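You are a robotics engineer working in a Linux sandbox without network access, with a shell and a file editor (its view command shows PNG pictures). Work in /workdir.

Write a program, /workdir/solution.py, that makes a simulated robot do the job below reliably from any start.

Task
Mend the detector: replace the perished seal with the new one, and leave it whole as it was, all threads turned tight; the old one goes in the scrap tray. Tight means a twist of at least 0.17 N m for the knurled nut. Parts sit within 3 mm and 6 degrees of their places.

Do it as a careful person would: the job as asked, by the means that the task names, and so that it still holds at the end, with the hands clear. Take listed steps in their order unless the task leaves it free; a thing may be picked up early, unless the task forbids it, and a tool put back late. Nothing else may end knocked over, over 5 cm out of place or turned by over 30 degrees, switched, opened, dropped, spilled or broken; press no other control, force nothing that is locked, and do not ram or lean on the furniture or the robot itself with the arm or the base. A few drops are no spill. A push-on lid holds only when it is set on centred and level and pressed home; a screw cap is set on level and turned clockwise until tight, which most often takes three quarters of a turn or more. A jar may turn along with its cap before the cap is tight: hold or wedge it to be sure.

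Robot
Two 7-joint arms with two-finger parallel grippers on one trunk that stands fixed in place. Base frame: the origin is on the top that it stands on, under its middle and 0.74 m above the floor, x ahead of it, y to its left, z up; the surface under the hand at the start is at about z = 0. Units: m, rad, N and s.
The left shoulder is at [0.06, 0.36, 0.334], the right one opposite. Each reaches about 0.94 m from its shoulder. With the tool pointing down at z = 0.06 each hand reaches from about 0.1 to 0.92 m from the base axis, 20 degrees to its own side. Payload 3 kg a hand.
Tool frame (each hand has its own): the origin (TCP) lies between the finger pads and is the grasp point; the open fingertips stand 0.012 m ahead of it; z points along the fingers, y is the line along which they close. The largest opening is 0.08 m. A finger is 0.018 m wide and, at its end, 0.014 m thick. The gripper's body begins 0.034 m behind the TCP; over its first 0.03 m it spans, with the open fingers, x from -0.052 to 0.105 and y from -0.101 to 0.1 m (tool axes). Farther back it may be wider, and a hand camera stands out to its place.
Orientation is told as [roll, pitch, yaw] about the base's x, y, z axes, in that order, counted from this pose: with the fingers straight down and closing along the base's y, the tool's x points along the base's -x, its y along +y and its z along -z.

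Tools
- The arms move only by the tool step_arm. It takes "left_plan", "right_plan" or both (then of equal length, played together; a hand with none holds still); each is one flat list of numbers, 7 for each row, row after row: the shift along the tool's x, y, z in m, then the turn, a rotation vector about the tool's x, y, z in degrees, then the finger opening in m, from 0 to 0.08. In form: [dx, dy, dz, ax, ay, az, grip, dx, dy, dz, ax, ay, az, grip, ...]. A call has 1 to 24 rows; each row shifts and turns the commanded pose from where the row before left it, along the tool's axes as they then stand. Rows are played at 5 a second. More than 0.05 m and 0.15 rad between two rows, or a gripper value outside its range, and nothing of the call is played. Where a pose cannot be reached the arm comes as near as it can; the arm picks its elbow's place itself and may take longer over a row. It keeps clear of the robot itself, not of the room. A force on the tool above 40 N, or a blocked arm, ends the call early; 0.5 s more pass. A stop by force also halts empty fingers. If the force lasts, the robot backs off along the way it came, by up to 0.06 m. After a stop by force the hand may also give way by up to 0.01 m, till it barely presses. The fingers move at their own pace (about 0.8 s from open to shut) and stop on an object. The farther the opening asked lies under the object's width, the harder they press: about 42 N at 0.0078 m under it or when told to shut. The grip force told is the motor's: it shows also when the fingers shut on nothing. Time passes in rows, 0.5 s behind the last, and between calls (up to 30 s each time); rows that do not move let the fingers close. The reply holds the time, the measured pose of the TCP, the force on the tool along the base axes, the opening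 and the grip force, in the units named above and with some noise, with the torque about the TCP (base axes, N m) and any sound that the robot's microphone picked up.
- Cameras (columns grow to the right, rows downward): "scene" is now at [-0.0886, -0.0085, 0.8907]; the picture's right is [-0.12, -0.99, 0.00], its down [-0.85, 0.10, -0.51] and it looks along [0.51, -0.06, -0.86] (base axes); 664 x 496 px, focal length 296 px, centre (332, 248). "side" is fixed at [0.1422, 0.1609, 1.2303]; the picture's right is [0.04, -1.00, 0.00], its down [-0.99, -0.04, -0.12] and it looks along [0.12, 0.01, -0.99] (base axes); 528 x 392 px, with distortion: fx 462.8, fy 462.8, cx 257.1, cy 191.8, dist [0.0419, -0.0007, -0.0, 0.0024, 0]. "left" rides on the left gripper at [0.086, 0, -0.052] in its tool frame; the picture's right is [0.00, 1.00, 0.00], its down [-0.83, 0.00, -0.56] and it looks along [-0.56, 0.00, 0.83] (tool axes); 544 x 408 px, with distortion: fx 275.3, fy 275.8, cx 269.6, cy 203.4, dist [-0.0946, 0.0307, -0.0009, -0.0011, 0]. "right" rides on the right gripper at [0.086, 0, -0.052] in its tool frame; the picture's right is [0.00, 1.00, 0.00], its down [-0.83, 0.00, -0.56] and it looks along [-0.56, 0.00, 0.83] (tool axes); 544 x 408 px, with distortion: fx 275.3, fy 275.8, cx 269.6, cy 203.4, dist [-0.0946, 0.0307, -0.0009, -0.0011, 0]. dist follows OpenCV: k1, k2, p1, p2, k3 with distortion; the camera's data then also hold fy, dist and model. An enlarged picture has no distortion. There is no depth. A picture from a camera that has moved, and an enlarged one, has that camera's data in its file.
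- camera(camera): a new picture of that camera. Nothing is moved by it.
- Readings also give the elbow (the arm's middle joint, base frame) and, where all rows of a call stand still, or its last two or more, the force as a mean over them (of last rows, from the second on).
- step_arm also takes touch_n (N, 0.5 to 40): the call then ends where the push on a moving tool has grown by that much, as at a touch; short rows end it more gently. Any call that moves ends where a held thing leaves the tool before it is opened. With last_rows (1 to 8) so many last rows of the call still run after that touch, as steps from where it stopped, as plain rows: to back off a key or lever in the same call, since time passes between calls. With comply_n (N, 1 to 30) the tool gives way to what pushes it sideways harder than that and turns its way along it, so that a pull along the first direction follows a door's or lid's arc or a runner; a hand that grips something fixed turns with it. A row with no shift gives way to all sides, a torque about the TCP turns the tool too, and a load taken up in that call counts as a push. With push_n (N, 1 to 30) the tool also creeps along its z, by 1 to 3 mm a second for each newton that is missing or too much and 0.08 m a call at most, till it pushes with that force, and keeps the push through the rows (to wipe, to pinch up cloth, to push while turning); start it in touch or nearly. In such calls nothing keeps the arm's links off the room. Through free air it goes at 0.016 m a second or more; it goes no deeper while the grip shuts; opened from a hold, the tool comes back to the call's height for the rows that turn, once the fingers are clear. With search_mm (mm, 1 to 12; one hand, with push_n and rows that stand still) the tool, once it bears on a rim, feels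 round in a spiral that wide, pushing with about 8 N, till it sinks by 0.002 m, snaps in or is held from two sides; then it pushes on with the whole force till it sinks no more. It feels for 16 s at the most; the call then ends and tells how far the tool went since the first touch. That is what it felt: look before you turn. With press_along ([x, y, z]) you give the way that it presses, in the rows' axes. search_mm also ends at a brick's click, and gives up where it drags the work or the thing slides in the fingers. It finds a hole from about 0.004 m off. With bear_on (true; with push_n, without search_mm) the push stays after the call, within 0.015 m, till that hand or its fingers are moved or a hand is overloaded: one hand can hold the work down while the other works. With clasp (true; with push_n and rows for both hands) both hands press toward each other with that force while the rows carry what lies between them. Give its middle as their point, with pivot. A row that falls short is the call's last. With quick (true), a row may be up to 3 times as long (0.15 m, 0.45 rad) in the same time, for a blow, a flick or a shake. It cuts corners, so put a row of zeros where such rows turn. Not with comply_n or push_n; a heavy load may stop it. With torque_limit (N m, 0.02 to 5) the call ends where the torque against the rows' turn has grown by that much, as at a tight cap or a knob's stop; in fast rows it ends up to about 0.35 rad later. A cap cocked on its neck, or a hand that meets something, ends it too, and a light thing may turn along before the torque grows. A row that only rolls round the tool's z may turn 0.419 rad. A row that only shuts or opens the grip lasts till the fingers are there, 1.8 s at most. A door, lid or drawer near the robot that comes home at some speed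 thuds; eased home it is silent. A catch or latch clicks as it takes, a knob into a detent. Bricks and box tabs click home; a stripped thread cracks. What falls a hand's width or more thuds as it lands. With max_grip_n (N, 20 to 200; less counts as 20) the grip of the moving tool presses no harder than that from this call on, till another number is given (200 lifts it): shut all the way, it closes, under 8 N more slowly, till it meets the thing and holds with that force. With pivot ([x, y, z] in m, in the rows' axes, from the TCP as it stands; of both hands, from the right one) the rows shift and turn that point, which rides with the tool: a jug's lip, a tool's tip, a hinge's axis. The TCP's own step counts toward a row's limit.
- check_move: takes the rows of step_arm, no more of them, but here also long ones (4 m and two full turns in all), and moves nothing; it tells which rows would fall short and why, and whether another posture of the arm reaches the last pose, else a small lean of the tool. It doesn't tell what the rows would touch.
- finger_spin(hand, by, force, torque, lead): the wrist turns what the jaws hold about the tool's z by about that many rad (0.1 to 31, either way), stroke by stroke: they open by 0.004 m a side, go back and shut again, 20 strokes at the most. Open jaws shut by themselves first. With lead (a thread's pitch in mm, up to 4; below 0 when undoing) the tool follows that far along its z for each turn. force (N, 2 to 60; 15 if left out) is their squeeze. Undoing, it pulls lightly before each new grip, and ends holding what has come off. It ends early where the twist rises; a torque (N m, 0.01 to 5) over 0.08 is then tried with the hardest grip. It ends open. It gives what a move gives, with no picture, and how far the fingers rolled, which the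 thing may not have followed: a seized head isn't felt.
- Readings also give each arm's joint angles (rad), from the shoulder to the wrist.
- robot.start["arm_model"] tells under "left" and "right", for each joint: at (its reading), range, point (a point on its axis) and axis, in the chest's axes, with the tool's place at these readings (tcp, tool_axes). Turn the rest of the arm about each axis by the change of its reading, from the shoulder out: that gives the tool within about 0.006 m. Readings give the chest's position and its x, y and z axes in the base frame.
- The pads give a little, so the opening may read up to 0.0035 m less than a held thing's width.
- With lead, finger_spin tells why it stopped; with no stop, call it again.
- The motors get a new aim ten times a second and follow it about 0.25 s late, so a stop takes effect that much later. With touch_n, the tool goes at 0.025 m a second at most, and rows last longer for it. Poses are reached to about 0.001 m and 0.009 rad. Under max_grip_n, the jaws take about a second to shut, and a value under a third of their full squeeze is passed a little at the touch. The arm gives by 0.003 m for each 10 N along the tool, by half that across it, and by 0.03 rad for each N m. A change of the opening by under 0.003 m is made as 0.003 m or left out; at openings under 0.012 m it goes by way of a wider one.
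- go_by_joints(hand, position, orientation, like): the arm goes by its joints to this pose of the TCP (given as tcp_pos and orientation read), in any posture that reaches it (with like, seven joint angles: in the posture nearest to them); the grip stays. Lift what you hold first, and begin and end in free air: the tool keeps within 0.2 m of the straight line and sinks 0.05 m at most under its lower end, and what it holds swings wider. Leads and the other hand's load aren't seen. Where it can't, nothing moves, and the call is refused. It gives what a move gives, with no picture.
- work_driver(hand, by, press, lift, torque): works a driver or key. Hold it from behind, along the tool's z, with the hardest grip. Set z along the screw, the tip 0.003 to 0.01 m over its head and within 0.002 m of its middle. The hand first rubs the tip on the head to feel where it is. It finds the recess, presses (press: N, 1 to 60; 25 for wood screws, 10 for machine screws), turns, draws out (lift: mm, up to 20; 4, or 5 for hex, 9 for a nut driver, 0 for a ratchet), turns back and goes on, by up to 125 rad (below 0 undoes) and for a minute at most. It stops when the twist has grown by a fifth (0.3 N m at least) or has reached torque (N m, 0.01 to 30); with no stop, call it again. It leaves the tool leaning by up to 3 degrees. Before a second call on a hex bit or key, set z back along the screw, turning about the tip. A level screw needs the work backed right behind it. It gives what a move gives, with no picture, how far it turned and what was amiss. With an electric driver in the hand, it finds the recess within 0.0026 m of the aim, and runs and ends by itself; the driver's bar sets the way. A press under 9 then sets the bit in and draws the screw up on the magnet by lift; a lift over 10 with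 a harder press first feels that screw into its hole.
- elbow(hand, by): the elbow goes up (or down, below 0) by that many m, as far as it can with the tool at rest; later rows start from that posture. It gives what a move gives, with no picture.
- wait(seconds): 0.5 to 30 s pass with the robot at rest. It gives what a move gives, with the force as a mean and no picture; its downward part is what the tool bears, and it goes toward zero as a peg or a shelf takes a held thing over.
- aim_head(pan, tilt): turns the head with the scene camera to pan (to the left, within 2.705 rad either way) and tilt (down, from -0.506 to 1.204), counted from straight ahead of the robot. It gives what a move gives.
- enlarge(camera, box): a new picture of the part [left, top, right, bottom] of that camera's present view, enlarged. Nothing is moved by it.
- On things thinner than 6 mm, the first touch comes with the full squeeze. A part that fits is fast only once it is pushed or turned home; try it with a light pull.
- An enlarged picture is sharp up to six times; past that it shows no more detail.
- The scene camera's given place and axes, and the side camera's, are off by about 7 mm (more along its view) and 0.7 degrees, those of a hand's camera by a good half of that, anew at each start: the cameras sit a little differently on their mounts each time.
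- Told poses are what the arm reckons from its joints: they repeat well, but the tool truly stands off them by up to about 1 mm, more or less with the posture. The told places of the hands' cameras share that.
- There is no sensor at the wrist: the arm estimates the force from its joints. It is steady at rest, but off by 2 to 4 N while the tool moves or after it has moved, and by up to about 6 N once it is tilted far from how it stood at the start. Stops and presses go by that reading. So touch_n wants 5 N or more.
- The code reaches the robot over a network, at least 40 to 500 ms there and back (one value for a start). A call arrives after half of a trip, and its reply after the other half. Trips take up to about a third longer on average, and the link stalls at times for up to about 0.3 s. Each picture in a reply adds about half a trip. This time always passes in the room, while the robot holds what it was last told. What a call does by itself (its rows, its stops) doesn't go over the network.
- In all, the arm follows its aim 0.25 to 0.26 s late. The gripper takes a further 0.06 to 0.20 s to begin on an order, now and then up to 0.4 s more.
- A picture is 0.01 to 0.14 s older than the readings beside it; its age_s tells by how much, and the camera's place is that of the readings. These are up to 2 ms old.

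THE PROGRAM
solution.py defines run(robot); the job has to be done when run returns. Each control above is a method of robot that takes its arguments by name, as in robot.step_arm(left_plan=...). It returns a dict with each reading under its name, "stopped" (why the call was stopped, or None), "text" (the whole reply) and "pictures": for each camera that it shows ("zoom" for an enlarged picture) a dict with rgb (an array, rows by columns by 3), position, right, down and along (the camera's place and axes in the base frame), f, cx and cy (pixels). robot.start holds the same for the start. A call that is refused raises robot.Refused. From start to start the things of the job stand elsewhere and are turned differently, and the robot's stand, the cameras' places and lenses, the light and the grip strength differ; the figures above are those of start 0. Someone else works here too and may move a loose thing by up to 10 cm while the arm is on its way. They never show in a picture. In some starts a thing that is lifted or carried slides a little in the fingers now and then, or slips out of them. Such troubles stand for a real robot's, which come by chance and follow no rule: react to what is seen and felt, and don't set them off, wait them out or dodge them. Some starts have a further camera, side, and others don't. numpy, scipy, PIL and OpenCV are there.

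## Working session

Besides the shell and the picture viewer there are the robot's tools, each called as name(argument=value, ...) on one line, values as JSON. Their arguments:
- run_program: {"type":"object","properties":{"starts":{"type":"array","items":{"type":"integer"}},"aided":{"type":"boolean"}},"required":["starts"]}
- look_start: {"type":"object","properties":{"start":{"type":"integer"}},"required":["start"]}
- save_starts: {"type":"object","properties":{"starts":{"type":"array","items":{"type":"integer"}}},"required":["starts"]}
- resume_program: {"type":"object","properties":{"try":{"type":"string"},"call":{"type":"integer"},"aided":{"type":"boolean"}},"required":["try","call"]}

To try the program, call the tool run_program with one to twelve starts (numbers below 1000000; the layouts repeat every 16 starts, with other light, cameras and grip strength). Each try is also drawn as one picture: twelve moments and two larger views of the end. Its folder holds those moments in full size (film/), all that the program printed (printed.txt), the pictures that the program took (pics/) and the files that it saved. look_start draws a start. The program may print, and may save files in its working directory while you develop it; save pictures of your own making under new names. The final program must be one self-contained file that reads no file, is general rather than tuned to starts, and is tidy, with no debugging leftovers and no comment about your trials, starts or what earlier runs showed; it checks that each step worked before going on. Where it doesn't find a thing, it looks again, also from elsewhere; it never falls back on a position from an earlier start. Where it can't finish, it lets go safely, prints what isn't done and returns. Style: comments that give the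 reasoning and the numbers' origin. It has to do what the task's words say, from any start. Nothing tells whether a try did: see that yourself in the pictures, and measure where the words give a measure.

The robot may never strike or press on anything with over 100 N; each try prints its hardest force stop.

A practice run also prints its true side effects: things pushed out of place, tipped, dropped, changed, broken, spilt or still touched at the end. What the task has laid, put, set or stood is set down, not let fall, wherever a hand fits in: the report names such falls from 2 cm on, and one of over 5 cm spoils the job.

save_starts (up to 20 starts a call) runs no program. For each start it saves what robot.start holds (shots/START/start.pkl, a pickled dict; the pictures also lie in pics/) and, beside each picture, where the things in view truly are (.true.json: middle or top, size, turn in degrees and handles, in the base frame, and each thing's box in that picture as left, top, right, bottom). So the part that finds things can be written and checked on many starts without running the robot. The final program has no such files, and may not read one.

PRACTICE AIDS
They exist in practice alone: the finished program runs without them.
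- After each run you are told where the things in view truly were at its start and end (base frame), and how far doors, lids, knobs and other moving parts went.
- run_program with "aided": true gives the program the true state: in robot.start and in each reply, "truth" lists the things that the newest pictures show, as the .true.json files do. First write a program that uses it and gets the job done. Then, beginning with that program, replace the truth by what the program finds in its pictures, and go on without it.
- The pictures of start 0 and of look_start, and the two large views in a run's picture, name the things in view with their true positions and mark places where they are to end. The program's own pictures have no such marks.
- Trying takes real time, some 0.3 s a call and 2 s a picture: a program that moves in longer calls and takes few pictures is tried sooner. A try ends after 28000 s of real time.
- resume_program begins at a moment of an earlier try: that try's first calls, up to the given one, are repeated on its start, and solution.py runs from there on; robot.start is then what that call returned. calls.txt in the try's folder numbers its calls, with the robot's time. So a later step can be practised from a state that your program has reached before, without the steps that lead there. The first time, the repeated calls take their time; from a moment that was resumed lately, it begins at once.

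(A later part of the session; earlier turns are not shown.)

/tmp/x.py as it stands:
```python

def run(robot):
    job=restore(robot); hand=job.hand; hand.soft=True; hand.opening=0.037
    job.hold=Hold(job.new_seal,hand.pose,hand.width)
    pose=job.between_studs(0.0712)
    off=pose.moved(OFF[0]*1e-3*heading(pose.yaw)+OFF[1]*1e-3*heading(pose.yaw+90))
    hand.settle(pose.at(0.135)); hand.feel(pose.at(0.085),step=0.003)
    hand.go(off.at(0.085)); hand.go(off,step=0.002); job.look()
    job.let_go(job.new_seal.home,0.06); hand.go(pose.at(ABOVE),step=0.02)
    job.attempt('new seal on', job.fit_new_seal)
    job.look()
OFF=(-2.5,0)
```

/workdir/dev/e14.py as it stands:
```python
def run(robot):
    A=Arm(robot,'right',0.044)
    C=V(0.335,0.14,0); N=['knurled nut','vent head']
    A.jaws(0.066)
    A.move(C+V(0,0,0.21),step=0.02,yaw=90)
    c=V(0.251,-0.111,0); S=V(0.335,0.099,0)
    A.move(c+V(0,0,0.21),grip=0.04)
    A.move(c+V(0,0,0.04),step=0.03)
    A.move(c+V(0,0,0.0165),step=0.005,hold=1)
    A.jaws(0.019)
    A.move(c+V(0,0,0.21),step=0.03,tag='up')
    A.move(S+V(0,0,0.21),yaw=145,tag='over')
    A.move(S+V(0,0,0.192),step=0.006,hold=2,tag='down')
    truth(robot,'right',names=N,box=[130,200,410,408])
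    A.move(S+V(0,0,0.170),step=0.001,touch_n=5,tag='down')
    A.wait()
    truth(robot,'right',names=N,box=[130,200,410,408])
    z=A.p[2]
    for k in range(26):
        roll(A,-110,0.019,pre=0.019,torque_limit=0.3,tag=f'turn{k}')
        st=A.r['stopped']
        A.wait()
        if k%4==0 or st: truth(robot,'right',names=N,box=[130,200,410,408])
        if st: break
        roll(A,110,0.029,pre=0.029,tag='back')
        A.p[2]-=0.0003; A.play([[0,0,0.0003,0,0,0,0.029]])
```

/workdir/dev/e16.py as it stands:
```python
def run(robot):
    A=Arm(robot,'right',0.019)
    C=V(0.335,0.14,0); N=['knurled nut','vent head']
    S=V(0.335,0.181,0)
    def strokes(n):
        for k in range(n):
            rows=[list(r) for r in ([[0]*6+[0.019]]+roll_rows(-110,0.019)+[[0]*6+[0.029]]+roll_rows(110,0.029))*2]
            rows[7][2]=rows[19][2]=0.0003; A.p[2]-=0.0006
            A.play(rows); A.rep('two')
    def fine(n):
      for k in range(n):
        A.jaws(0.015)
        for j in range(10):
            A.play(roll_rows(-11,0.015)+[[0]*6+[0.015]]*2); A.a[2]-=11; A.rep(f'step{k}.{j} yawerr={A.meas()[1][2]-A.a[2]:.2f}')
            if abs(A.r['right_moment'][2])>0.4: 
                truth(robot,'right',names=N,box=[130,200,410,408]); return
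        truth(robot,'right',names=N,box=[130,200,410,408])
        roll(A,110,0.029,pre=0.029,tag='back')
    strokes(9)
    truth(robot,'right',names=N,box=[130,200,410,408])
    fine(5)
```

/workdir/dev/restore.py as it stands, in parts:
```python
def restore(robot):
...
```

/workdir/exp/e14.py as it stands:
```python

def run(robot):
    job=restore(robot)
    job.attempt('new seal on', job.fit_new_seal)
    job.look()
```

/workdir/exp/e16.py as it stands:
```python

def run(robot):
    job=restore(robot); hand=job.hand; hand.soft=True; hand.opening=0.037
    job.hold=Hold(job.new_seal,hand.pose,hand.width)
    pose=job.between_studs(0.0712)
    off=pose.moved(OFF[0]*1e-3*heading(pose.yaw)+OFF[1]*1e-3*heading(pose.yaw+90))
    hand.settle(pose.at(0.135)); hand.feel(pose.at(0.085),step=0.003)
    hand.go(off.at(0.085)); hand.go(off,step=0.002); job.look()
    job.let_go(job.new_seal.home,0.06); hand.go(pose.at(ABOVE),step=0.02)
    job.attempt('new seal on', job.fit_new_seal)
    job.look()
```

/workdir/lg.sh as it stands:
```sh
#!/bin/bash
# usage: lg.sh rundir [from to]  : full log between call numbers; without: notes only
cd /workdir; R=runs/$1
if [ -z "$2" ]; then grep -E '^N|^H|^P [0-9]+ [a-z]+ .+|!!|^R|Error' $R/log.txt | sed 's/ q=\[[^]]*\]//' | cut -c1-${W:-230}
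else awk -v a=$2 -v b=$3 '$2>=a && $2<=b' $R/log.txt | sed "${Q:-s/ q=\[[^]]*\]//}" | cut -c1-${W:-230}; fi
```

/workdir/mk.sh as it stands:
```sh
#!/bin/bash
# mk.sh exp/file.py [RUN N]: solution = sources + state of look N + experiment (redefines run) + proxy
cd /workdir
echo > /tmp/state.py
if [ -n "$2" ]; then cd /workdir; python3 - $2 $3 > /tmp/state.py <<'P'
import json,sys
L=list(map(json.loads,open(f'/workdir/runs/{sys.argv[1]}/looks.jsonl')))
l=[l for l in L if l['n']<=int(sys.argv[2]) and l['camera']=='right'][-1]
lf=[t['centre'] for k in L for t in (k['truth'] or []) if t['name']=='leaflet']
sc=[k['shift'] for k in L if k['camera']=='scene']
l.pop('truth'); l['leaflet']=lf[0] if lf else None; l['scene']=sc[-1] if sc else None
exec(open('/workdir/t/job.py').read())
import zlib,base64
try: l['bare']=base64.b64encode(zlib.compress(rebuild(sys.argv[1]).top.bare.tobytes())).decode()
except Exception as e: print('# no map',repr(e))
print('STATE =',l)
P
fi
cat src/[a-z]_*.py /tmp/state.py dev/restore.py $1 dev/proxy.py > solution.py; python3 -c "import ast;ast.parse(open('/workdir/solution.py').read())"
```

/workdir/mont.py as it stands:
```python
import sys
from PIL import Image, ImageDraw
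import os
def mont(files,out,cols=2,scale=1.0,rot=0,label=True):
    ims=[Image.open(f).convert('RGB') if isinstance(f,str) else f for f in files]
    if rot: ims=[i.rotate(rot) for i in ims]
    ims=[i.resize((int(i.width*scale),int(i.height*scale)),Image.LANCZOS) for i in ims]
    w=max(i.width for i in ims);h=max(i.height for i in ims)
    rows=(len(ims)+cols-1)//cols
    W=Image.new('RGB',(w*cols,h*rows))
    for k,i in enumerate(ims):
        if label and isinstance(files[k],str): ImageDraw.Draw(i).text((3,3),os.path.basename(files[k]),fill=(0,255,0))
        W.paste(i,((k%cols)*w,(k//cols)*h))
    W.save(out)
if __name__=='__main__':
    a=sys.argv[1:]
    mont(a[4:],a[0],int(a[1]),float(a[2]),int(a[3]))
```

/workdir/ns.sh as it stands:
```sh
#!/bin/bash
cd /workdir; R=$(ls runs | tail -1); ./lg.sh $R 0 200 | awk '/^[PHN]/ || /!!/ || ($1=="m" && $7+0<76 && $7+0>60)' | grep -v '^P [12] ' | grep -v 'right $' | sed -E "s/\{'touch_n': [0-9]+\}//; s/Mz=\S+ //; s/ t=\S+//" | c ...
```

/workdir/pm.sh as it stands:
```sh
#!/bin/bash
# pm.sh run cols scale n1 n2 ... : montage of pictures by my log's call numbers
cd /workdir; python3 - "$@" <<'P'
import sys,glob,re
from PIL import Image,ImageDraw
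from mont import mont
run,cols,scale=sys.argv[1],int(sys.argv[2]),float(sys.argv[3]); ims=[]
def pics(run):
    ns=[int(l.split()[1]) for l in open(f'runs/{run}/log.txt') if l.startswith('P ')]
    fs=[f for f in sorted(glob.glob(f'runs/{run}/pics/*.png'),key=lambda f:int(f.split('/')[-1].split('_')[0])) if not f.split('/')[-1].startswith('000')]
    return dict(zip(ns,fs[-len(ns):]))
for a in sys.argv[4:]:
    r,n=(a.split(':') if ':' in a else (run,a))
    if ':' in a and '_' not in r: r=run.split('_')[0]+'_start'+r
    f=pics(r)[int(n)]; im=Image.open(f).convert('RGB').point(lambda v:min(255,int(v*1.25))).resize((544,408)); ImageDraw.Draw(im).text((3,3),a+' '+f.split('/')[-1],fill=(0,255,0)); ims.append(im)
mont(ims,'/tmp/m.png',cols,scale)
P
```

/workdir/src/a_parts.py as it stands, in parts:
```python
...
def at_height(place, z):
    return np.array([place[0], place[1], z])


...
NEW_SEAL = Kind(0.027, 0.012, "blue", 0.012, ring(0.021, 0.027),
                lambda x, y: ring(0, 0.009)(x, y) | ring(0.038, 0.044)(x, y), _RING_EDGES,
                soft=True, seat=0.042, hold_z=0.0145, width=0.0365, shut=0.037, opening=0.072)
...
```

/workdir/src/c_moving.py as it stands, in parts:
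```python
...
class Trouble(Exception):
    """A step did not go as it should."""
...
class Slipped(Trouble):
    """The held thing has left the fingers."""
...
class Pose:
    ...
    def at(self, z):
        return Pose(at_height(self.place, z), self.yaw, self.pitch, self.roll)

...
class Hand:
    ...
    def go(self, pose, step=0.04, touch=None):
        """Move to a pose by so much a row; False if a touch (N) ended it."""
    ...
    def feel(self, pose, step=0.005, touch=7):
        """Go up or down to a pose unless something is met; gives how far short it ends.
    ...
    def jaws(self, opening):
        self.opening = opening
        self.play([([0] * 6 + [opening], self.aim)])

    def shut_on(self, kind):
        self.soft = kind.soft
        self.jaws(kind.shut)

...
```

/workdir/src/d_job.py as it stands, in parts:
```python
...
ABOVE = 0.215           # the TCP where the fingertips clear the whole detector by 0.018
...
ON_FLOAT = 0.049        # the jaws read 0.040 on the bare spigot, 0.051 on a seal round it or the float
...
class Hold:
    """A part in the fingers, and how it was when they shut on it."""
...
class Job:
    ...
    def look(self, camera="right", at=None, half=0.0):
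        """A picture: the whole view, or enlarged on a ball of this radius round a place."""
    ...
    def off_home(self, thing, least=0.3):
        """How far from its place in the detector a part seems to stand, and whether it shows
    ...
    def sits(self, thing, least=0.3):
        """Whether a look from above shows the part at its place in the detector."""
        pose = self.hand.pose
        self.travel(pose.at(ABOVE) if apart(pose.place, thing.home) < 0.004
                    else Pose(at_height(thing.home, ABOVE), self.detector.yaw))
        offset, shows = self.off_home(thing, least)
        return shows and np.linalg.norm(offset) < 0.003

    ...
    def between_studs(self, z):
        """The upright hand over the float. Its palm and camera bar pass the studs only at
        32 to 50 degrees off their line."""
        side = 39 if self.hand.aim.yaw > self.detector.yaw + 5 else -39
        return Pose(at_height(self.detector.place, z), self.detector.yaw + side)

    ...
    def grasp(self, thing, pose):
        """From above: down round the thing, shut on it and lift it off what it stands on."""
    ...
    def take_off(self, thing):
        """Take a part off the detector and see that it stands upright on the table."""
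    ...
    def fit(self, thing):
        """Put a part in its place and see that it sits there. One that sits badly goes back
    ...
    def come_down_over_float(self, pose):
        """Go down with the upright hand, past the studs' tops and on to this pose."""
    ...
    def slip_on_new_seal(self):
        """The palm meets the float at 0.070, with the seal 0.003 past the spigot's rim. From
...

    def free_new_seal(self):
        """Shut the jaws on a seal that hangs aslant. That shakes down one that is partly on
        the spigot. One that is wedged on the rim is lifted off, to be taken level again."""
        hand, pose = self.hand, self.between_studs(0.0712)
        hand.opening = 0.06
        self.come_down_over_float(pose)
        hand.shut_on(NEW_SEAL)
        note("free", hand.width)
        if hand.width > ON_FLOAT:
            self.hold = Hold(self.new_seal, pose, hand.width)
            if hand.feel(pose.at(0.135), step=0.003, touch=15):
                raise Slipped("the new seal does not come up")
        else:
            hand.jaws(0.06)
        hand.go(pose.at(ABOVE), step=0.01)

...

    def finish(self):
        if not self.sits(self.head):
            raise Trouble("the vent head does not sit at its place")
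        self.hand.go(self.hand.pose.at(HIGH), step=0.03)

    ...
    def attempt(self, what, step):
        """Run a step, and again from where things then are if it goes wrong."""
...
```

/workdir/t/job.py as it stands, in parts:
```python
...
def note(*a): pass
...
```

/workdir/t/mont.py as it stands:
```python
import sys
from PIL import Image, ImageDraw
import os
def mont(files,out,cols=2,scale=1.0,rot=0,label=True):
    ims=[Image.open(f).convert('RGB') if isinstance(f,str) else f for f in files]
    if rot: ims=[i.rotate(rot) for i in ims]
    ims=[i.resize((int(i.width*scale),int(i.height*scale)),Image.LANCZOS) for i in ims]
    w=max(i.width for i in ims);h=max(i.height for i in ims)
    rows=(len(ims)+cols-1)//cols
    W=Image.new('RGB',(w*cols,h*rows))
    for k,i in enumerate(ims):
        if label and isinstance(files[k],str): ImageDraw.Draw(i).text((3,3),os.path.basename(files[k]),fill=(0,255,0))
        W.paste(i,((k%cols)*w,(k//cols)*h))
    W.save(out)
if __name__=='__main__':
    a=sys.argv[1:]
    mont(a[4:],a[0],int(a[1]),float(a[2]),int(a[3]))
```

```bash
cd /workdir && ./ns.sh; (cat exp/e16.py; echo "OFF=(-2.5,0)") > /tmp/x.py; ./mk.sh /tmp/x.py 064_start64 212
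```

```text
N 3 STEP new seal on
N 5 sits new seal [1.3055 0.9797 0.    ] 0 0.4191 0.6817
N 6 sits new seal [1.293  0.9908 0.    ] 0 0.4107 0.6824
m 12 7 [335.9 141.1 71.1] [-0.1 -0.2 50.8] F[-0.3 0.3 -0.3] w=59.7 gf=0.0   
m 13 1 [335.9 141.1 71.1] [-0.1 -0.3 50.8] F[0.1 0.6 -0.6] w=50.9 gf=37.9   
N 13 free 0.0509
m 14 22 [336.0 141.1 128.2] [-0.2 -0.3 50.8] F[-1.0 0.4 0.3] w=36.5 gf=0.1  !! stopped in row 20 (right hand):
N 14 TROUBLE a part has slipped out of the fingers
P 15 right float[337 139 74]t6 seal[338 139 62]t22
H 15 seal [0.7 -2.7 57.7] tilt 22 w 36.5
N 19 STEP new seal on
P 22 right float[336 139 74]t4 seal[338 139 61]t25
N 22 sits new seal [4.8593 2.9039 0.    ] 0 0.3624 0.6005
N 23 sits new seal [4.7998 2.9361 0.    ] 0 0.3479 0.5997
m 31 7 [335.4 141.4 71.1] [-0.1 0.2 50.9] F[-0.7 -0.1 0.8] w=59.7 gf=0.0   
m 32 1 [335.7 141.4 71.5] [-0.2 0.1 51.0] F[0.8 -0.3 0.7] w=40.7 gf=22.5   
N 32 free 0.0407
m 33 1 [335.7 141.3 71.4] [-0.2 0.1 51.0] F[1.0 -0.1 0.5] w=59.7 gf=0.0   
P 36 right float[336 139 74]t7 seal[338 138 60]t27
N 36 sits new seal [ 2.824  -2.2232  0.    ] 0 0.4181 0.6923
N 37 sits new seal [7.9507 7.0009 0.    ] 0 0.3458 0.3761
m 42 7 [335.4 141.4 71.1] [-0.1 0.0 51.1] F[-1.0 -0.7 1.1] w=59.7 gf=0.1   
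m 43 1 [335.3 141.4 71.3] [-0.1 0.0 51.2] F[-0.8 -0.2 0.4] w=41.0 gf=16.9   
N 43 free 0.041
m 44 1 [335.3 141.4 71.4] [-0.2 0.0 50.7] F[-1.4 0.4 0.2] w=60.0 gf=0.1   
P 47 right float[337 138 74]t9 seal[339 136 61]t24
N 47 sits new seal [ 4.7686 -3.4561  0.    ] 0 0.3906 0.6991
N 48 sits new seal [ 4.7537 -3.4635  0.    ] 0 0.3922 0.6991
m 54 7 [335.9 140.7 71.6] [0.2 -0.1 51.1] F[-0.3 -1.1 1.4] w=60.0 gf=0.0   
m 55 1 [335.5 141.1 71.7] [0.1 -0.2 51.0] F[-0.9 -0.8 4.9] w=40.7 gf=14.9   
N 55 free 0.0407
m 56 1 [335.8 141.2 71.6] [0.0 -0.2 50.9] F[-0.8 0.2 4.0] w=59.7 gf=0.1   
P 59 right float[337 138 75]t11 seal[339 136 62]t25
N 59 sits new seal [ 4.5867 -3.3521  0.    ] 0 0.4075 0.6928
N 60 sits new seal [ 4.5772 -3.3589  0.    ] 0 0.4115 0.6932
m 65 7 [335.5 141.0 71.8] [0.1 -0.1 50.9] F[-0.7 0.5 2.9] w=59.7 gf=0.1   
m 66 1 [335.4 141.0 71.9] [0.1 0.2 51.1] F[-1.6 0.6 4.2] w=40.7 gf=23.6   
N 66 free 0.0407
m 67 1 [335.4 141.2 71.8] [0.1 0.2 51.1] F[-1.6 1.3 4.7] w=60.4 gf=0.0   
N 68 TROUBLE the new seal does not lie on its seat
P 69 right float[337 137 75]t12
N 71 STEP new seal on
N 74 sits new seal [ 5.1075 -2.245   0.    ] 0 0.4158 0.6281
N 75 sits new seal [ 5.0856 -2.3275  0.    ] 0 0.3865 0.6315
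m 82 7 [336.0 140.3 71.8] [0.2 -0.1 51.0] F[-1.3 -0.4 1.7] w=60.4 gf=0.1   
m 83 1 [335.3 140.9 71.8] [-0.1 0.3 51.2] F[-1.2 -0.7 3.2] w=40.7 gf=23.2   
N 83 free 0.0407
m 84 1 [335.3 140.8 71.8] [-0.1 0.3 50.7] F[-0.1 -0.7 0.9] w=60.4 gf=0.0   
P 87 right float[338 137 75]t12
N 87 sits new seal [ 5.1985 -3.7326  0.    ] 0 0.4115 0.6922
N 88 sits new seal [ 5.1947 -3.7255  0.    ] 0 0.4221 0.6918
m 93 7 [335.8 141.2 71.5] [-0.1 0.0 50.8] F[-0.2 -0.1 2.6] w=60.4 gf=0.1   
m 94 1 [335.5 141.3 71.7] [-0.2 0.0 50.9] F[0.4 -0.8 3.6] w=40.7 gf=23.2   
N 94 free 0.0407
m 95 1 [335.5 141.4 71.5] [-0.2 -0.1 50.9] F[0.4 -0.1 3.3] w=60.4 gf=0.1   
N 98 sits new seal [ 5.3077 -3.7895  0.    ] 0 0.434 0.6907
N 99 sits new seal [ 5.3228 -3.7469  0.    ] 0 0.4318 0.6917
m 105 7 [336.4 140.7 71.7] [-0.2 -0.1 50.9] F[0.1 0.7 3.9] w=60.4 gf=0.0   
m 106 1 [336.0 141.2 71.8] [-0.1 -0.1 51.0] F[-0.7 -0.4 4.7] w=40.7 gf=23.0   
N 106 free 0.0407
m 107 1 [335.6 141.5 71.5] [-0.2 -0.1 51.1] F[-0.4 -0.4 4.1] w=60.4 gf=0.0   
N 110 sits new seal [ 5.1974 -3.4906  0.    ] 0 0.4385 0.689
N 111 sits new seal [ 5.1861 -3.4716  0.    ] 0 0.4317 0.6894
m 116 7 [336.0 140.7 71.8] [-0.1 -0.2 51.0] F[-1.3 0.8 2.1] w=60.4 gf=0.0   
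m 117 1 [335.7 141.1 71.7] [-0.1 0.1 51.2] F[-2.3 0.1 3.6] w=40.7 gf=23.1   
N 117 free 0.0407
m 118 1 [335.8 141.2 71.5] [-0.1 0.1 50.7] F[-1.4 0.6 3.4] w=60.4 gf=0.1   
N 119 TROUBLE the new seal does not lie on its seat
N 123 STEP new seal on
N 126 sits new seal [ 5.2156 -2.3003  0.    ] 0 0.3988 0.6293
N 127 sits new seal [ 5.1762 -2.1897  0.    ] 0 0.3984 0.6285
m 134 7 [335.8 141.0 71.8] [0.0 0.1 51.1] F[-0.6 -0.5 3.6] w=60.4 gf=0.0   
m 135 1 [335.5 141.0 72.1] [0.2 -0.1 50.8] F[-2.2 -0.8 3.7] w=40.7 gf=22.8   
N 135 free 0.0407
m 136 1 [335.5 141.2 71.9] [0.1 -0.1 50.8] F[-1.8 0.1 3.0] w=60.4 gf=0.0   
P 139 right seal[339 136 61]t28
N 139 sits new seal [ 4.1506 -3.3598  0.    ] 0 0.3752 0.6842
N 140 sits new seal [ 4.1629 -3.3684  0.    ] 0 0.38 0.6836
m 145 7 [335.9 141.0 71.8] [0.1 -0.1 50.8] F[-0.5 -0.3 3.7] w=60.4 gf=0.0   
m 146 1 [335.7 141.4 71.8] [0.0 -0.2 50.8] F[-0.4 2.2 3.1] w=40.7 gf=23.0   
N 146 free 0.0407
m 147 1 [335.4 140.7 71.7] [-0.1 -0.2 50.9] F[-1.5 0.3 4.0] w=60.4 gf=0.0   
P 150 right float[337 137 75]t12 seal[338 137 60]t29
N 150 sits new seal [ 3.5548 -2.9836  0.    ] 0 0.3569 0.684
N 151 sits new seal [ 3.6039 -2.9871  0.    ] 0 0.373 0.6847
m 156 7 [335.5 140.6 71.6] [-0.1 0.1 50.9] F[-1.0 0.8 2.5] w=60.4 gf=0.1   
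m 157 1 [335.2 140.9 71.8] [-0.1 0.0 51.0] F[-1.7 0.2 3.6] w=40.7 gf=22.7   
N 157 free 0.0407
m 158 1 [335.2 141.1 71.6] [-0.2 0.0 51.0] F[-1.5 0.7 3.8] w=60.4 gf=0.1   
P 161 right float[337 137 75]t11
N 161 sits new seal [ 3.2816 -2.7188  0.    ] 0 0.3533 0.6864
N 162 sits new seal [ 3.3031 -2.7015  0.    ] 0 0.3656 0.687
m 167 7 [335.5 141.2 71.7] [-0.2 0.1 51.0] F[-1.9 1.0 1.4] w=60.4 gf=0.1   
m 168 1 [335.8 141.2 71.9] [0.2 0.3 51.0] F[-1.4 -0.4 3.4] w=40.7 gf=22.6   
N 168 free 0.0407
m 169 1 [335.7 141.4 71.7] [0.2 0.3 51.0] F[-1.6 0.6 3.2] w=60.4 gf=0.0   
N 170 TROUBLE the new seal does not lie on its seat
P 171 right float[337 137 75]t12 seal[338 137 61]t30
N 174 STEP new seal on
N 177 sits new seal [4.2764 0.0933 0.    ] 0 0.4921 0.6259
N 178 sits new seal [4.2757 0.0011 0.    ] 0 0.5043 0.6269
m 185 7 [336.2 141.1 71.6] [0.1 0.0 51.0] F[-0.7 0.7 2.1] w=60.4 gf=0.2   
m 186 1 [335.8 141.3 71.8] [0.0 0.0 51.1] F[-2.2 1.3 3.2] w=40.7 gf=23.1   
N 186 free 0.0407
m 187 1 [335.9 141.5 71.6] [0.0 0.0 51.1] F[-1.8 1.9 3.2] w=60.4 gf=0.0   
P 190 right float[337 137 75]t11 seal[338 137 60]t29
N 190 sits new seal [ 3.5273 -2.7809  0.    ] 0 0.3672 0.6852
N 191 sits new seal [ 3.5325 -2.7842  0.    ] 0 0.3568 0.6854
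m 196 7 [335.3 141.3 71.6] [0.0 0.0 51.2] F[-1.1 0.5 3.2] w=60.4 gf=0.0   
m 197 1 [335.5 141.1 71.7] [-0.1 0.0 51.2] F[-0.5 0.8 1.8] w=40.7 gf=22.9   
N 197 free 0.0407
m 198 1 [335.4 141.1 71.7] [-0.1 0.0 51.2] F[-0.9 0.7 1.8] w=60.4 gf=0.0   
```

resume_program(try="064_start64", call=212, aided=true)

```text
start 64: the program ran to its end; ended at 430 s after 13 calls; force stops 0; side effects: none; picture: runs/071_start64/film.png
truly, at the start (base frame, m): detector float middle [0.335, 0.14, 0.073], turned -90.0 degrees; seal middle [0.379, -0.017, 0.006], turned -127.0 degrees; sight tube middle [0.335, 0.14, 0.094], turned -90.0 degrees; vent head middle [0.335, 0.14, 0.164], turned -90.0 degrees; knurled nut middle [0.335, 0.181, 0.163], turned -90.0 degrees; knurled nut middle [0.335, 0.099, 0.163], turned -90.0 degrees; perished seal middle [0.335, 0.14, 0.048], turned -90.0 degrees; scrap tray top [0.459, -0.23, 0.004], turned -122.0 degrees; scrap tray middle [0.459, -0.23, 0.011], turned -122.0 degrees; leaflet middle [0.572, 0.515, 0.133], turned -81.0 degrees
truly, at the end (base frame, m): detector float middle [0.335, 0.14, 0.073], turned -90.0 degrees; seal middle [0.335, 0.14, 0.048], turned -155.0 degrees; sight tube middle [0.21, 0.015, 0.04], turned -88.0 degrees; top gasket middle [0.21, 0.015, 0.082], turned -88.0 degrees; vent head middle [0.186, 0.191, 0.021], turned -148.0 degrees; knurled nut middle [0.459, 0.04, 0.008], turned 104.0 degrees; knurled nut middle [0.186, 0.089, 0.008], turned 138.0 degrees; perished seal middle [0.46, -0.231, 0.01], turned -77.0 degrees; scrap tray top [0.459, -0.23, 0.004], turned -122.0 degrees; leaflet middle [0.572, 0.515, 0.133], turned -81.0 degrees; scrap tray middle [0.459, -0.23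, 0.011], turned -122.0 degrees
```

```bash
cd /workdir && ./ns.sh
```

```text
m 7 7 [334.0 139.1 73.5] [-0.1 -0.1 51.0] F[-0.5 -0.4 3.1] w=52.7 gf=41.0   
P 8 right seal[334 139 64]t5
H 8 seal [0.1 -0.0 1.0] tilt 5 w 52.7
m 9 1 [333.9 139.2 73.4] [-0.1 -0.1 51.0] F[-2.7 -1.4 -0.6] w=59.5 gf=0.1   
N 10 STEP new seal on
P 12 right seal[335 140 48]
N 12 sits new seal [ 0.0836 -0.2131  0.    ] 0 0.6904 0.6856
```

```bash
cd /workdir && python3 - <<'E'
s=open('src/d_job.py').read()
a=s.index('    def free_new_seal(self):')
b=s.index('    def finish(self):')
new='''    def free_new_seal(self, lift):
        """Shut the jaws on a seal that hangs aslant: that shakes down one that is partly on
        the spigot. One that leans by over 18 degrees is wedged, and has to be lifted off and
        taken level again. The fingers miss its low side, so they may have to close the other way."""
        hand, first = self.hand, self.between_studs(0.0712)
        hand.opening = 0.06
        for pose in (first, Pose(first.place, 2 * self.detector.yaw - first.yaw)):
            self.come_down_over_float(pose)
            hand.jaws(0.044)
            note("free", hand.width)
            got = hand.width > ON_FLOAT
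            if got and lift:
                hand.shut_on(NEW_SEAL)
                self.hold = Hold(self.new_seal, pose, hand.width)
                if hand.feel(pose.at(0.135), step=0.003, touch=15):
                    raise Slipped("the new seal does not come up")
            else:
                hand.jaws(0.06)
            hand.go(pose.at(ABOVE), step=0.01)
            if got:
                return

    def fit_new_seal(self):
        seal, shaken = self.new_seal, False
        for _ in range(5):
            if self.hold or not seal.on_detector:
                self.grasp(seal, self.take_off(seal))
                self.slip_on_new_seal()
            if self.sits(seal, 0.5):
                return
            if not self.off_home(seal, 0)[1]:
                seal.place = at_height(seal.home, 0)
                raise Trouble("the new seal is not on the float")
            self.free_new_seal(lift=shaken)
            shaken = not shaken
        raise Trouble("the new seal does not lie on its seat")

'''
open('src/d_job.py','w').write(s[:a]+new+s[b:])
E
./mk.sh exp/e14.py 062_start54 218
```

```text
(no output)
```

resume_program(try="062_start54", call=218, aided=true)

```text
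start 54: the program ran to its end; ended at 491 s after 54 calls; force stops 1, the hardest at 40 N; side effects: none; picture: runs/072_start54/film.png
truly, at the start (base frame, m): detector float middle [0.335, 0.14, 0.073], turned -90.0 degrees; seal middle [0.353, -0.003, 0.006], turned -176.0 degrees; sight tube middle [0.335, 0.14, 0.094], turned -90.0 degrees; vent head middle [0.335, 0.14, 0.164], turned -90.0 degrees; knurled nut middle [0.335, 0.181, 0.163], turned -90.0 degrees; knurled nut middle [0.335, 0.099, 0.163], turned -90.0 degrees; perished seal middle [0.335, 0.14, 0.048], turned -90.0 degrees; scrap tray top [0.398, -0.196, 0.004], turned -112.0 degrees; leaflet middle [0.502, 0.358, 0.133], turned -83.0 degrees; scrap tray middle [0.398, -0.196, 0.011], turned -112.0 degrees
truly, at the end (base frame, m): detector float middle [0.335, 0.14, 0.073], turned -90.0 degrees; seal middle [0.335, 0.14, 0.052], turned 158.0 degrees; sight tube middle [0.185, 0.016, 0.04], turned -84.0 degrees; top gasket middle [0.185, 0.016, 0.082], turned -84.0 degrees; vent head middle [0.186, 0.19, 0.021], turned -148.0 degrees; knurled nut middle [0.46, 0.04, 0.008], turned 70.0 degrees; knurled nut middle [0.185, 0.09, 0.008], turned 122.0 degrees; perished seal middle [0.408, -0.2, 0.01], turned -67.0 degrees; scrap tray top [0.398, -0.196, 0.004], turned -112.0 degrees; leaflet middle [0.504, 0.36, 0.133], turned -82.0 degrees; scrap tray middle [0.398, -0.196, 0.011], turned -112.0 degrees
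new seal on: stopped in row 7 (right hand): the force on the tool passed its limit at 40 N (the readings are from after the stop); the commanded pose is now the measured one
```

```bash
cd /workdir && ./ns.sh | head -60; sed -n 1,3p runs/070_start54/calls.txt; wc -l runs/070_start54/calls.txt; sed -n 16,24p runs/070_start54/calls.txt | cut -c1-150
```

```text
N 3 STEP new seal on
N 5 sits new seal [1.3055 0.9797 0.    ] 0 0.4191 0.6817
N 6 sits new seal [1.3173 0.9656 0.    ] 0 0.416 0.6831
m 11 7 [335.6 141.3 71.3] [0.2 -0.1 51.3] F[-0.6 0.0 0.9] w=59.7 gf=0.1   
m 12 1 [337.5 139.7 71.1] [0.0 -0.1 51.1] F[2.7 -2.0 1.3] w=45.2 gf=7.5   
N 12 free 0.0452
m 13 1 [335.6 140.7 71.2] [0.0 -0.1 51.1] F[0.1 -1.1 0.8] w=60.4 gf=0.1   
m 22 7 [335.4 140.9 71.5] [-0.2 0.0 129.2] F[0.5 0.3 1.3] w=60.4 gf=0.1  !! stopped in row 7 (right hand): the
N 22 TROUBLE stopped in row 7 (right hand): the force on the tool passed its limit at 40 N (the readings are f
N 27 STEP new seal on
N 30 sits new seal [-0.0989  1.5885  0.    ] 0 0.4528 0.6381
N 31 sits new seal [-0.2024  1.6527  0.    ] 0 0.4576 0.638
m 38 7 [335.6 140.5 71.2] [0.0 -0.1 51.1] F[-0.8 -0.5 1.3] w=60.4 gf=0.0   
m 39 1 [337.2 139.5 71.1] [-0.3 0.1 50.8] F[1.7 -5.3 1.4] w=45.6 gf=3.8   
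N 39 free 0.0456
m 40 1 [337.3 139.5 71.0] [-0.3 0.1 50.8] F[-1.6 -1.2 0.5] w=59.7 gf=0.0   
m 48 7 [335.8 141.5 71.4] [0.2 0.0 129.1] F[0.7 -0.2 0.4] w=59.7 gf=0.1   
m 49 1 [337.6 142.5 72.7] [-0.4 -0.1 128.9] F[4.5 4.2 3.7] w=46.0 gf=9.3   
N 49 free 0.046
m 50 1 [337.6 142.5 72.7] [-0.5 -0.1 128.9] F[0.5 -0.4 1.4] w=60.0 gf=0.1   
P 53 right seal[335 140 52]t6
N 53 sits new seal [-0.2739  0.7144  0.    ] 0 0.5349 0.6961
1 1.1 s aim_head
2 1.2 s enlarge
3 1.4 s enlarge
443 runs/070_start54/calls.txt
16 15.6 s step_arm
17 15.7 s enlarge
18 17.8 s step_arm
19 17.9 s enlarge
20 19.1 s step_arm
21 19.3 s enlarge
22 19.4 s enlarge
23 24.8 s step_arm
24 26.2 s step_arm
```

```bash
cd /workdir && cat > exp/e17.py <<'E'

def run(robot):
    job=restore(robot)
    job.attempt('tube', lambda: job.fit(job.tube))
    job.attempt('head', lambda: job.fit(job.head))
    job.look()
E
./mk.sh exp/e17.py 062_start54 218
```

```text
(no output)
```

resume_program(try="062_start54", call=218, aided=true)

```text
start 54: the program ran to its end; ended at 459 s after 57 calls; force stops 0; side effects: none; picture: runs/073_start54/film.png
truly, at the start (base frame, m): detector float middle [0.335, 0.14, 0.073], turned -90.0 degrees; seal middle [0.353, -0.003, 0.006], turned -176.0 degrees; sight tube middle [0.335, 0.14, 0.094], turned -90.0 degrees; vent head middle [0.335, 0.14, 0.164], turned -90.0 degrees; knurled nut middle [0.335, 0.181, 0.163], turned -90.0 degrees; knurled nut middle [0.335, 0.099, 0.163], turned -90.0 degrees; perished seal middle [0.335, 0.14, 0.048], turned -90.0 degrees; scrap tray top [0.398, -0.196, 0.004], turned -112.0 degrees; leaflet middle [0.502, 0.358, 0.133], turned -83.0 degrees; scrap tray middle [0.398, -0.196, 0.011], turned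 -112.0 degrees
truly, at the end (base frame, m): detector float middle [0.335, 0.14, 0.073], turned -90.0 degrees; seal middle [0.336, 0.14, 0.048], turned 155.0 degrees; sight tube middle [0.335, 0.14, 0.094], turned -85.0 degrees; top gasket middle [0.335, 0.139, 0.136], turned -84.0 degrees; vent head middle [0.24, 0.165, 0.024], turned -106.0 degrees; knurled nut middle [0.46, 0.04, 0.008], turned 70.0 degrees; knurled nut middle [0.185, 0.09, 0.008], turned 122.0 degrees; perished seal middle [0.408, -0.2, 0.01], turned -67.0 degrees; scrap tray top [0.398, -0.196, 0.004], turned -112.0 degrees; scrap tray middle [0.398, -0.196, 0.011], turned -112.0 degrees
head: a part has slipped out of the fingers
head: the vent head is out of reach
head: the vent head is out of reach
head: the vent head is out of reach
head: the vent head is out of reach
```

```bash
cd /workdir && ./lg.sh $(ls runs | tail -1) 0 60 | cut -c1-150
```

```text
P 1 right float[335 140 73] seal[335 140 53]t6 tube[185 16 40] gasket[185 16 82] head[186 190 21]y-148 nut[460 40 8] nut[185 90 8] old[408 -200 10] tr
P 2 scene 
m 3 t=399.4 wait [334.3 141.3 215.6] [-0.4 -0.1 50.8] F[-0.5 -0.8 -0.2] Mz=-0.11 w=59.7 gf=0.1 {'seconds': 0.5}  
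N 3 t=399.4 STEP tube
m 5 t=400.4 1 [334.5 141.2 224.2] [-0.5 -0.1 50.8] F[-1.1 -0.7 -1.4] Mz=-0.07 w=59.7 gf=0.1   
m 6 t=402.4 7 [186.0 16.9 225.0] [0.0 -0.3 56.6] F[-0.5 0.9 0.7] Mz=0.03 w=59.7 gf=0.2   
P 7 right 
m 8 t=404.3 4 [185.1 17.0 134.4] [0.0 0.1 56.7] F[0.6 -0.8 1.1] Mz=0.02 w=59.7 gf=0.1   
P 9 right 
N 9 t=404.3 close sight tube [0.1858 0.0172 0.    ] (([0.186  0.0176 0.    ] 0 0.9422 ))
m 11 t=406.0 1 [186.1 17.7 133.2] [0.0 0.0 56.7] F[-0.3 0.3 0.7] Mz=0.11 w=71.4 gf=0.1   
m 12 t=407.1 2 [185.8 17.3 108.1] [0.0 0.1 56.7] F[-0.8 -1.7 1.7] Mz=-0.03 w=71.4 gf=0.1   
m 13 t=407.9 1 [185.9 17.3 109.2] [0.0 0.0 56.7] F[-0.7 -1.5 0.8] Mz=-0.13 w=71.4 gf=0.0   
m 14 t=410.5 10 [186.1 17.7 60.8] [0.0 0.1 56.2] F[-0.2 0.5 -0.2] Mz=0.00 w=71.4 gf=0.1 {'touch_n': 7}  
m 15 t=412.0 1 [186.1 17.5 60.6] [0.0 0.0 56.2] F[-0.3 0.5 -0.1] Mz=-0.01 w=49.0 gf=29.7   
m 16 t=414.5 7 [185.8 17.9 95.7] [0.0 0.0 56.7] F[-0.5 0.2 -0.6] Mz=-0.20 w=48.3 gf=22.8 {'touch_n': 15}  
m 17 t=416.6 4 [185.6 18.1 251.5] [-0.1 0.0 56.6] F[-0.3 -0.6 -1.5] Mz=-0.12 w=48.3 gf=23.1   
m 18 t=418.8 7 [335.1 141.2 250.3] [0.0 0.2 50.9] F[-0.6 -0.1 -1.8] Mz=-0.08 w=48.3 gf=23.3   
P 19 right tube[333 139 230] gasket[333 139 272]
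H 19 sight tube [3.0 0.2 -0.7] tilt 0 w 48.3
N 19 t=418.8 depth sight tube -1.069 0.2765
m 20 t=420.8 6 [336.0 141.1 174.2] [0.0 0.1 50.9] F[-0.5 -1.0 1.3] Mz=0.04 w=48.3 gf=22.9   
m 21 t=423.6 11 [336.1 141.6 121.8] [0.0 0.1 50.8] F[-0.6 -0.6 0.5] Mz=-0.09 w=48.3 gf=23.3 {'touch_n': 7}  
m 22 t=426.1 11 [336.5 141.5 114.9] [0.0 0.1 50.9] F[0.9 0.0 1.5] Mz=0.03 w=48.3 gf=22.6 {'touch_n': 6} TOUCH 
N 22 t=426.1 above sight tube 0.0009689
N 22 t=426.1 seated sight tube [0.0008 0.0006 0.001 ]
m 23 t=427.1 1 [335.3 140.6 114.9] [0.0 0.1 50.9] F[-0.1 -0.1 1.5] Mz=0.03 w=72.2 gf=0.2   
m 24 t=428.5 4 [335.1 140.3 214.8] [0.0 0.1 50.9] F[-1.7 -0.6 0.0] Mz=-0.16 w=72.2 gf=0.1   
P 25 right seal[336 140 48] tube[335 140 94] gasket[335 139 136]
N 25 t=428.5 sits sight tube [ 0.1175 -0.0605  0.    ] 0 0.9585 1
N 25 t=428.5 STEP head
m 27 t=429.6 1 [335.0 140.4 224.5] [0.0 0.1 50.9] F[-1.5 -0.2 0.0] Mz=-0.21 w=72.2 gf=0.1   
m 28 t=431.8 6 [186.3 190.9 225.1] [-0.1 0.0 32.1] F[0.5 -0.9 -0.1] Mz=-0.12 w=72.2 gf=0.0   
P 29 right 
m 30 t=433.9 5 [186.6 190.8 86.4] [-0.1 0.1 32.0] F[0.1 -0.3 1.1] Mz=0.00 w=72.2 gf=0.0   
P 31 right tray[398 -196 11]y-112
N 31 t=433.9 close vent head [0.1864 0.1905 0.    ] (([0.1866 0.1907 0.    ] 31.86 0.9343 ))
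m 33 t=435.1 1 [187.0 190.6 85.9] [-0.1 0.0 32.1] F[-0.5 0.2 0.3] Mz=-0.05 w=72.2 gf=0.0   
m 34 t=436.1 2 [187.0 191.1 61.8] [-0.1 0.0 32.1] F[-0.2 -1.0 1.1] Mz=-0.02 w=72.2 gf=0.0   
m 35 t=438.7 10 [187.0 191.0 12.8] [0.2 -0.1 31.8] F[0.1 0.6 0.7] Mz=0.15 w=72.2 gf=0.0 {'touch_n': 7}  
m 36 t=440.4 1 [186.9 191.0 12.7] [0.2 -0.1 31.8] F[0.1 0.5 0.5] Mz=0.18 w=51.7 gf=37.5   
m 37 t=442.4 7 [186.7 190.6 48.0] [0.2 -0.1 31.8] F[-0.5 -0.4 -0.8] Mz=-0.14 w=51.7 gf=37.9 {'touch_n': 15}  
m 38 t=444.1 5 [186.3 190.0 215.1] [0.2 -0.1 31.8] F[0.4 -0.5 -0.8] Mz=-0.03 w=51.7 gf=37.9   
m 39 t=445.5 8 [271.7 161.4 215.0] [0.1 -0.2 65.7] F[-1.7 -0.6 -0.1] Mz=-0.24 w=41.4 gf=0.0  !! stopped in row 5 (right hand): the held thing left the
N 39 t=445.5 TROUBLE a part has slipped out of the fingers
P 40 right head[240 165 24]y-106t4
H 40 vent head [10.3 30.0 199.0] tilt 4 w 41.4
m 41 t=446.7 1 [271.9 161.3 214.8] [0.1 -0.2 65.7] F[-2.0 0.2 -0.4] Mz=-0.17 w=72.2 gf=0.0   
m 42 t=447.5 1 [271.9 161.3 214.8] [0.1 -0.2 65.7] F[-2.1 0.2 -0.3] Mz=-0.18 w=72.2 gf=0.0 {'touch_n': 15}  
m 43 t=448.9 4 [271.7 161.6 359.9] [0.1 -0.4 65.7] F[-1.0 -0.1 -1.9] Mz=-0.27 w=72.2 gf=0.0   
m 44 t=451.6 go_by_joints [350.3 -50.0 359.6] [0.0 -0.2 92.1] F[-0.4 -0.7 -0.5] Mz=-0.15 w=72.2 gf=0.1   
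N 44 t=451.6 STEP head
N 44 t=451.6 TROUBLE the vent head is out of reach
P 45 right 
m 46 t=452.6 1 [350.3 -49.8 360.5] [0.0 -0.1 92.1] F[-0.4 -0.7 -0.8] Mz=-0.18 w=72.2 gf=0.1   
m 47 t=453.5 go_by_joints [350.4 -49.7 360.4] [0.0 -0.1 92.1] F[-0.4 -0.8 -0.8] Mz=-0.18 w=72.2 gf=0.0   
N 47 t=453.5 STEP head
N 47 t=453.5 TROUBLE the vent head is out of reach
P 48 right 
m 49 t=454.5 1 [350.5 -49.9 359.3] [0.0 -0.1 92.1] F[-0.1 -0.3 0.4] Mz=-0.15 w=72.2 gf=0.0   
m 50 t=455.3 go_by_joints [350.5 -50.0 359.4] [0.0 -0.1 92.1] F[-0.1 -0.5 0.4] Mz=-0.15 w=72.2 gf=0.1   
N 50 t=455.3 STEP head
N 50 t=455.3 TROUBLE the vent head is out of reach
P 51 right 
m 52 t=456.3 1 [350.4 -50.0 360.6] [0.0 -0.1 92.1] F[-0.5 -0.3 0.5] Mz=-0.08 w=72.2 gf=0.0   
m 53 t=457.1 go_by_joints [350.4 -50.0 360.5] [0.0 -0.1 92.1] F[-0.4 -0.4 0.4] Mz=-0.08 w=72.2 gf=0.1   
N 53 t=457.1 STEP head
N 53 t=457.1 TROUBLE the vent head is out of reach
P 54 right 
m 55 t=458.1 1 [350.4 -49.9 359.1] [0.0 -0.1 92.1] F[-0.4 0.4 0.5] Mz=-0.02 w=72.2 gf=0.0   
m 56 t=459.0 go_by_joints [350.4 -50.0 359.2] [0.0 -0.1 92.1] F[-0.4 0.3 0.4] Mz=-0.03 w=72.2 gf=0.1   
P 57 right 
```

```bash
cd /workdir && for r in $(ls runs | awk -F_ '$1>=50 && $1<=64'); do n=$(wc -l < runs/$r/calls.txt); if [ $n -gt 350 ]; then echo "$r: $(grep -v '^Done' runs/$r/printed.txt | cut -c1-90 | tr '\n' '|' | cut -c1-260)"; fi; done
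```

```text
059_start13: 
059_start22: 
059_start25: 
059_start38: 
059_start41: 
059_start42: perished seal into the scrap tray: the perished seal has slipped|perished seal into the scrap tray: a part has slipped out of the fingers|perished seal into the scrap tray: a part has slipped out of the fingers|new seal on: the new seal is not on the float|new
059_start43: 
059_start44: 
059_start45: 
059_start46: 
059_start47: 
059_start48: second nut off: a part has slipped out of the fingers|
060_start46: 
061_start46: 
062_start42: 
062_start49: 
062_start50: 
062_start51: perished seal into the scrap tray: a part has slipped out of the fingers|
062_start53: 
062_start54: new seal on: the new seal does not lie on its seat|new seal on: the new seal is not on the float|new seal on: the new seal is not to be found|new seal on: the new seal is not to be found|new seal on: the new seal is not to be found|Not done: new seal on, sight
062_start55: second nut on: a pose was out of reach|
062_start56: 
062_start57: new seal on: stopped in row 2 (right hand): the force on the tool passed its limit at 40 N|
062_start58: new seal on: stopped in row 2 (right hand): the force on the tool passed its limit at 40 N|
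062_start59: 
064_start52: 
064_start60: 
064_start61: 
064_start62: 
064_start63: vent head on: a part has slipped out of the fingers|
064_start64: 
064_start65: 
064_start66: 
064_start67: 
064_start68: 
064_start69: 
064_start70: 
```

```bash
cd /workdir && ./pm.sh 073_start54 2 1.0 40 45; ls runs/073_start54/film | head -20
```

```text
00_398s.png
01_398s.png
02_398s.png
03_398s.png
04_398s.png
05_421s.png
06_421s.png
07_444s.png
08_444s.png
09_444s.png
10_459s.png
11_459s.png
```

View /tmp/m.png

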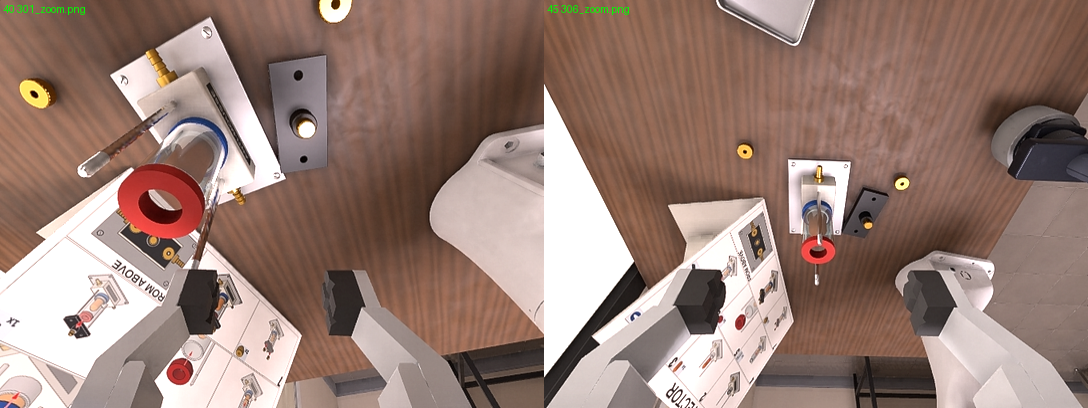

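```bash
cd /workdir && for r in 059_start48 062_start51 064_start63; do n=$(./lg.sh $r | grep -m1 TROUBLE | awk '{print $2}'); echo "== $r $n"; ./lg.sh $r $((n-6)) $((n+2)) | sed -E "s/\{'touch_n': [0-9]+\}//; s/Mz=\S+ //" | cut -c1-140; done; cat dev/restore.py | head -60
```

```text
== 059_start48 108
m 102 t=251.4 12 [334.2 181.3 177.9] [0.0 -0.3 35.1] F[0.6 -0.3 -1.0] w=33.2 gf=0.0   
m 103 t=253.6 6 [335.0 180.9 177.9] [0.1 0.0 145.3] F[-0.4 -0.4 -0.8] w=24.1 gf=29.5   
m 104 t=255.7 7 [334.8 180.6 189.4] [0.1 0.0 145.4] F[-0.5 1.2 -1.9] w=24.1 gf=28.7   
m 105 t=257.6 6 [335.4 180.6 215.1] [0.1 0.0 145.4] F[0.3 0.5 -2.0] w=24.1 gf=28.8   
m 107 t=259.2 1 [335.4 180.3 224.5] [0.1 0.0 145.4] F[-0.2 0.4 -1.5] w=24.1 gf=29.3   
m 108 t=261.3 7 [460.6 40.5 225.0] [-0.3 0.0 -179.5] F[0.3 0.9 0.0] w=19.3 gf=0.0  !! stopped in row 7 (right hand): the held thing left the
N 108 t=261.3 TROUBLE a part has slipped out of the fingers
P 109 right gasket[335 140 136] nut[451 52 10]t14
H 109 knurled nut [-9.5 -10.5 206.6] tilt 14 w 19.3
m 110 t=262.6 1 [460.6 40.2 224.9] [-0.3 0.0 -179.5] F[-0.1 0.9 -0.4] w=42.2 gf=0.1   
== 062_start51 169
m 163 t=327.5 24 [342.3 131.1 79.7] [0.9 74.0 -51.2] F[-1.4 3.3 0.4] w=68.0 gf=0.2   
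m 164 t=328.3 1 [342.1 131.1 75.2] [1.0 74.0 -51.1] F[-1.5 0.6 0.5] w=68.0 gf=0.1   
P 165 right 
N 165 t=328.3 sits perished seal [ 1.488  -1.5583  0.    ] 0 0.5086 0.4874
m 166 t=329.7 3 [341.0 134.2 74.8] [-0.1 74.2 -42.9] F[-1.8 1.4 2.4] w=68.0 gf=0.1   
m 167 t=332.1 9 [340.5 135.6 57.5] [0.0 74.2 -42.8] F[2.0 0.2 1.5] w=68.0 gf=0.1   
m 168 t=333.3 1 [340.4 135.6 57.4] [0.0 74.2 -42.8] F[1.2 -0.2 1.6] w=51.5 gf=44.0   
m 169 t=335.6 5 [339.7 132.1 74.8] [0.1 74.2 -42.8] F[-1.1 -1.7 0.6] w=36.2 gf=0.6  !! stopped in row 5 (right hand): the held thing left th
N 169 t=335.6 TROUBLE a part has slipped out of the fingers
P 170 right 
H 170 perished seal [-23.4 2.6 7.3] tilt 0 w 36.2
m 171 t=337.0 1 [339.7 132.1 74.7] [0.0 74.2 -42.9] F[-0.6 -0.1 -0.1] w=68.2 gf=0.0   
== 064_start63 261
P 255 right tray[296 -187 11]y-58
N 255 t=555.1 close vent head [0.185  0.1899 0.    ] (([0.185  0.1898 0.    ] 32.67 0.917 ))
m 257 t=557.5 1 [184.6 190.2 87.2] [0.3 0.0 32.5] F[2.5 -4.1 -1.6] w=72.0 gf=0.1   
m 258 t=558.9 2 [185.3 189.6 62.3] [-0.1 0.3 32.9] F[1.3 -1.3 -1.8] w=72.0 gf=0.0   
m 259 t=561.9 10 [185.4 190.2 13.1] [-0.1 0.3 32.9] F[2.1 0.1 0.1] w=72.0 gf=0.1   
m 260 t=564.1 1 [185.2 189.8 12.9] [0.3 0.0 32.9] F[2.5 -0.3 0.0] w=51.6 gf=36.2   
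m 261 t=566.3 7 [184.7 189.6 44.5] [0.3 0.0 32.4] F[0.9 0.5 -2.4] w=43.5 gf=0.1  !! stopped in row 7 (right hand): the held thing left the t
N 261 t=566.3 TROUBLE a part has slipped out of the fingers
P 262 right head[184 190 21]y-149
H 262 vent head [0.4 0.6 31.5] tilt 0 w 43.5
m 263 t=568.6 1 [184.8 189.5 44.6] [0.3 0.0 32.4] F[0.6 -0.2 -1.8] w=71.4 gf=0.0   

def restore(robot):
    s=STATE
    r=robot.camera(camera='right'); pics=dict(r['pictures']); pics.update(robot.camera(camera='scene')['pictures'])
    w=robot.wait(seconds=0.5)
    robot.start={**robot.start,**w,'pictures':pics}
    job=Job(robot)
    job.mounts['right']=np.array(s['mount']); job.shifts['right']=np.array(s['shift']); job.tables['right']=s['table']
    if s.get('scene'): job.shifts['scene']=np.array(s['scene'])
    th=s['things']; job.set_detector(np.array(th[0][1]),th[0][2])
    job.things=[job.detector,job.head,job.tube,job.old_seal,*job.nuts,job.new_seal,job.tray]
    for t,(n,p,y) in zip(job.things,th): t.place,t.yaw=np.array(p),y
    job.top.bare[:]=True
    if s.get('leaflet'): job.top.bare[np.linalg.norm(job.top.points[...,:2]-np.array(s['leaflet'][:2]),axis=-1)<0.12]=False
    if s.get('bare'):
        import zlib,base64
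        job.top.bare=np.frombuffer(zlib.decompress(base64.b64decode(s['bare'])),bool).reshape(job.top.bare.shape).copy()
    job.top.measure(job.things)
    if s['held']:
        t=min([t for t in job.things if t.name==s['held']],key=lambda t:apart(t.place,job.hand.pose.place))
        job.hold=Hold(t,job.hand.pose,job.hand.width); job.hand.opening=t.kind.shut
    job.kept_free=np.array([[9.,9,9]])
    return job
```

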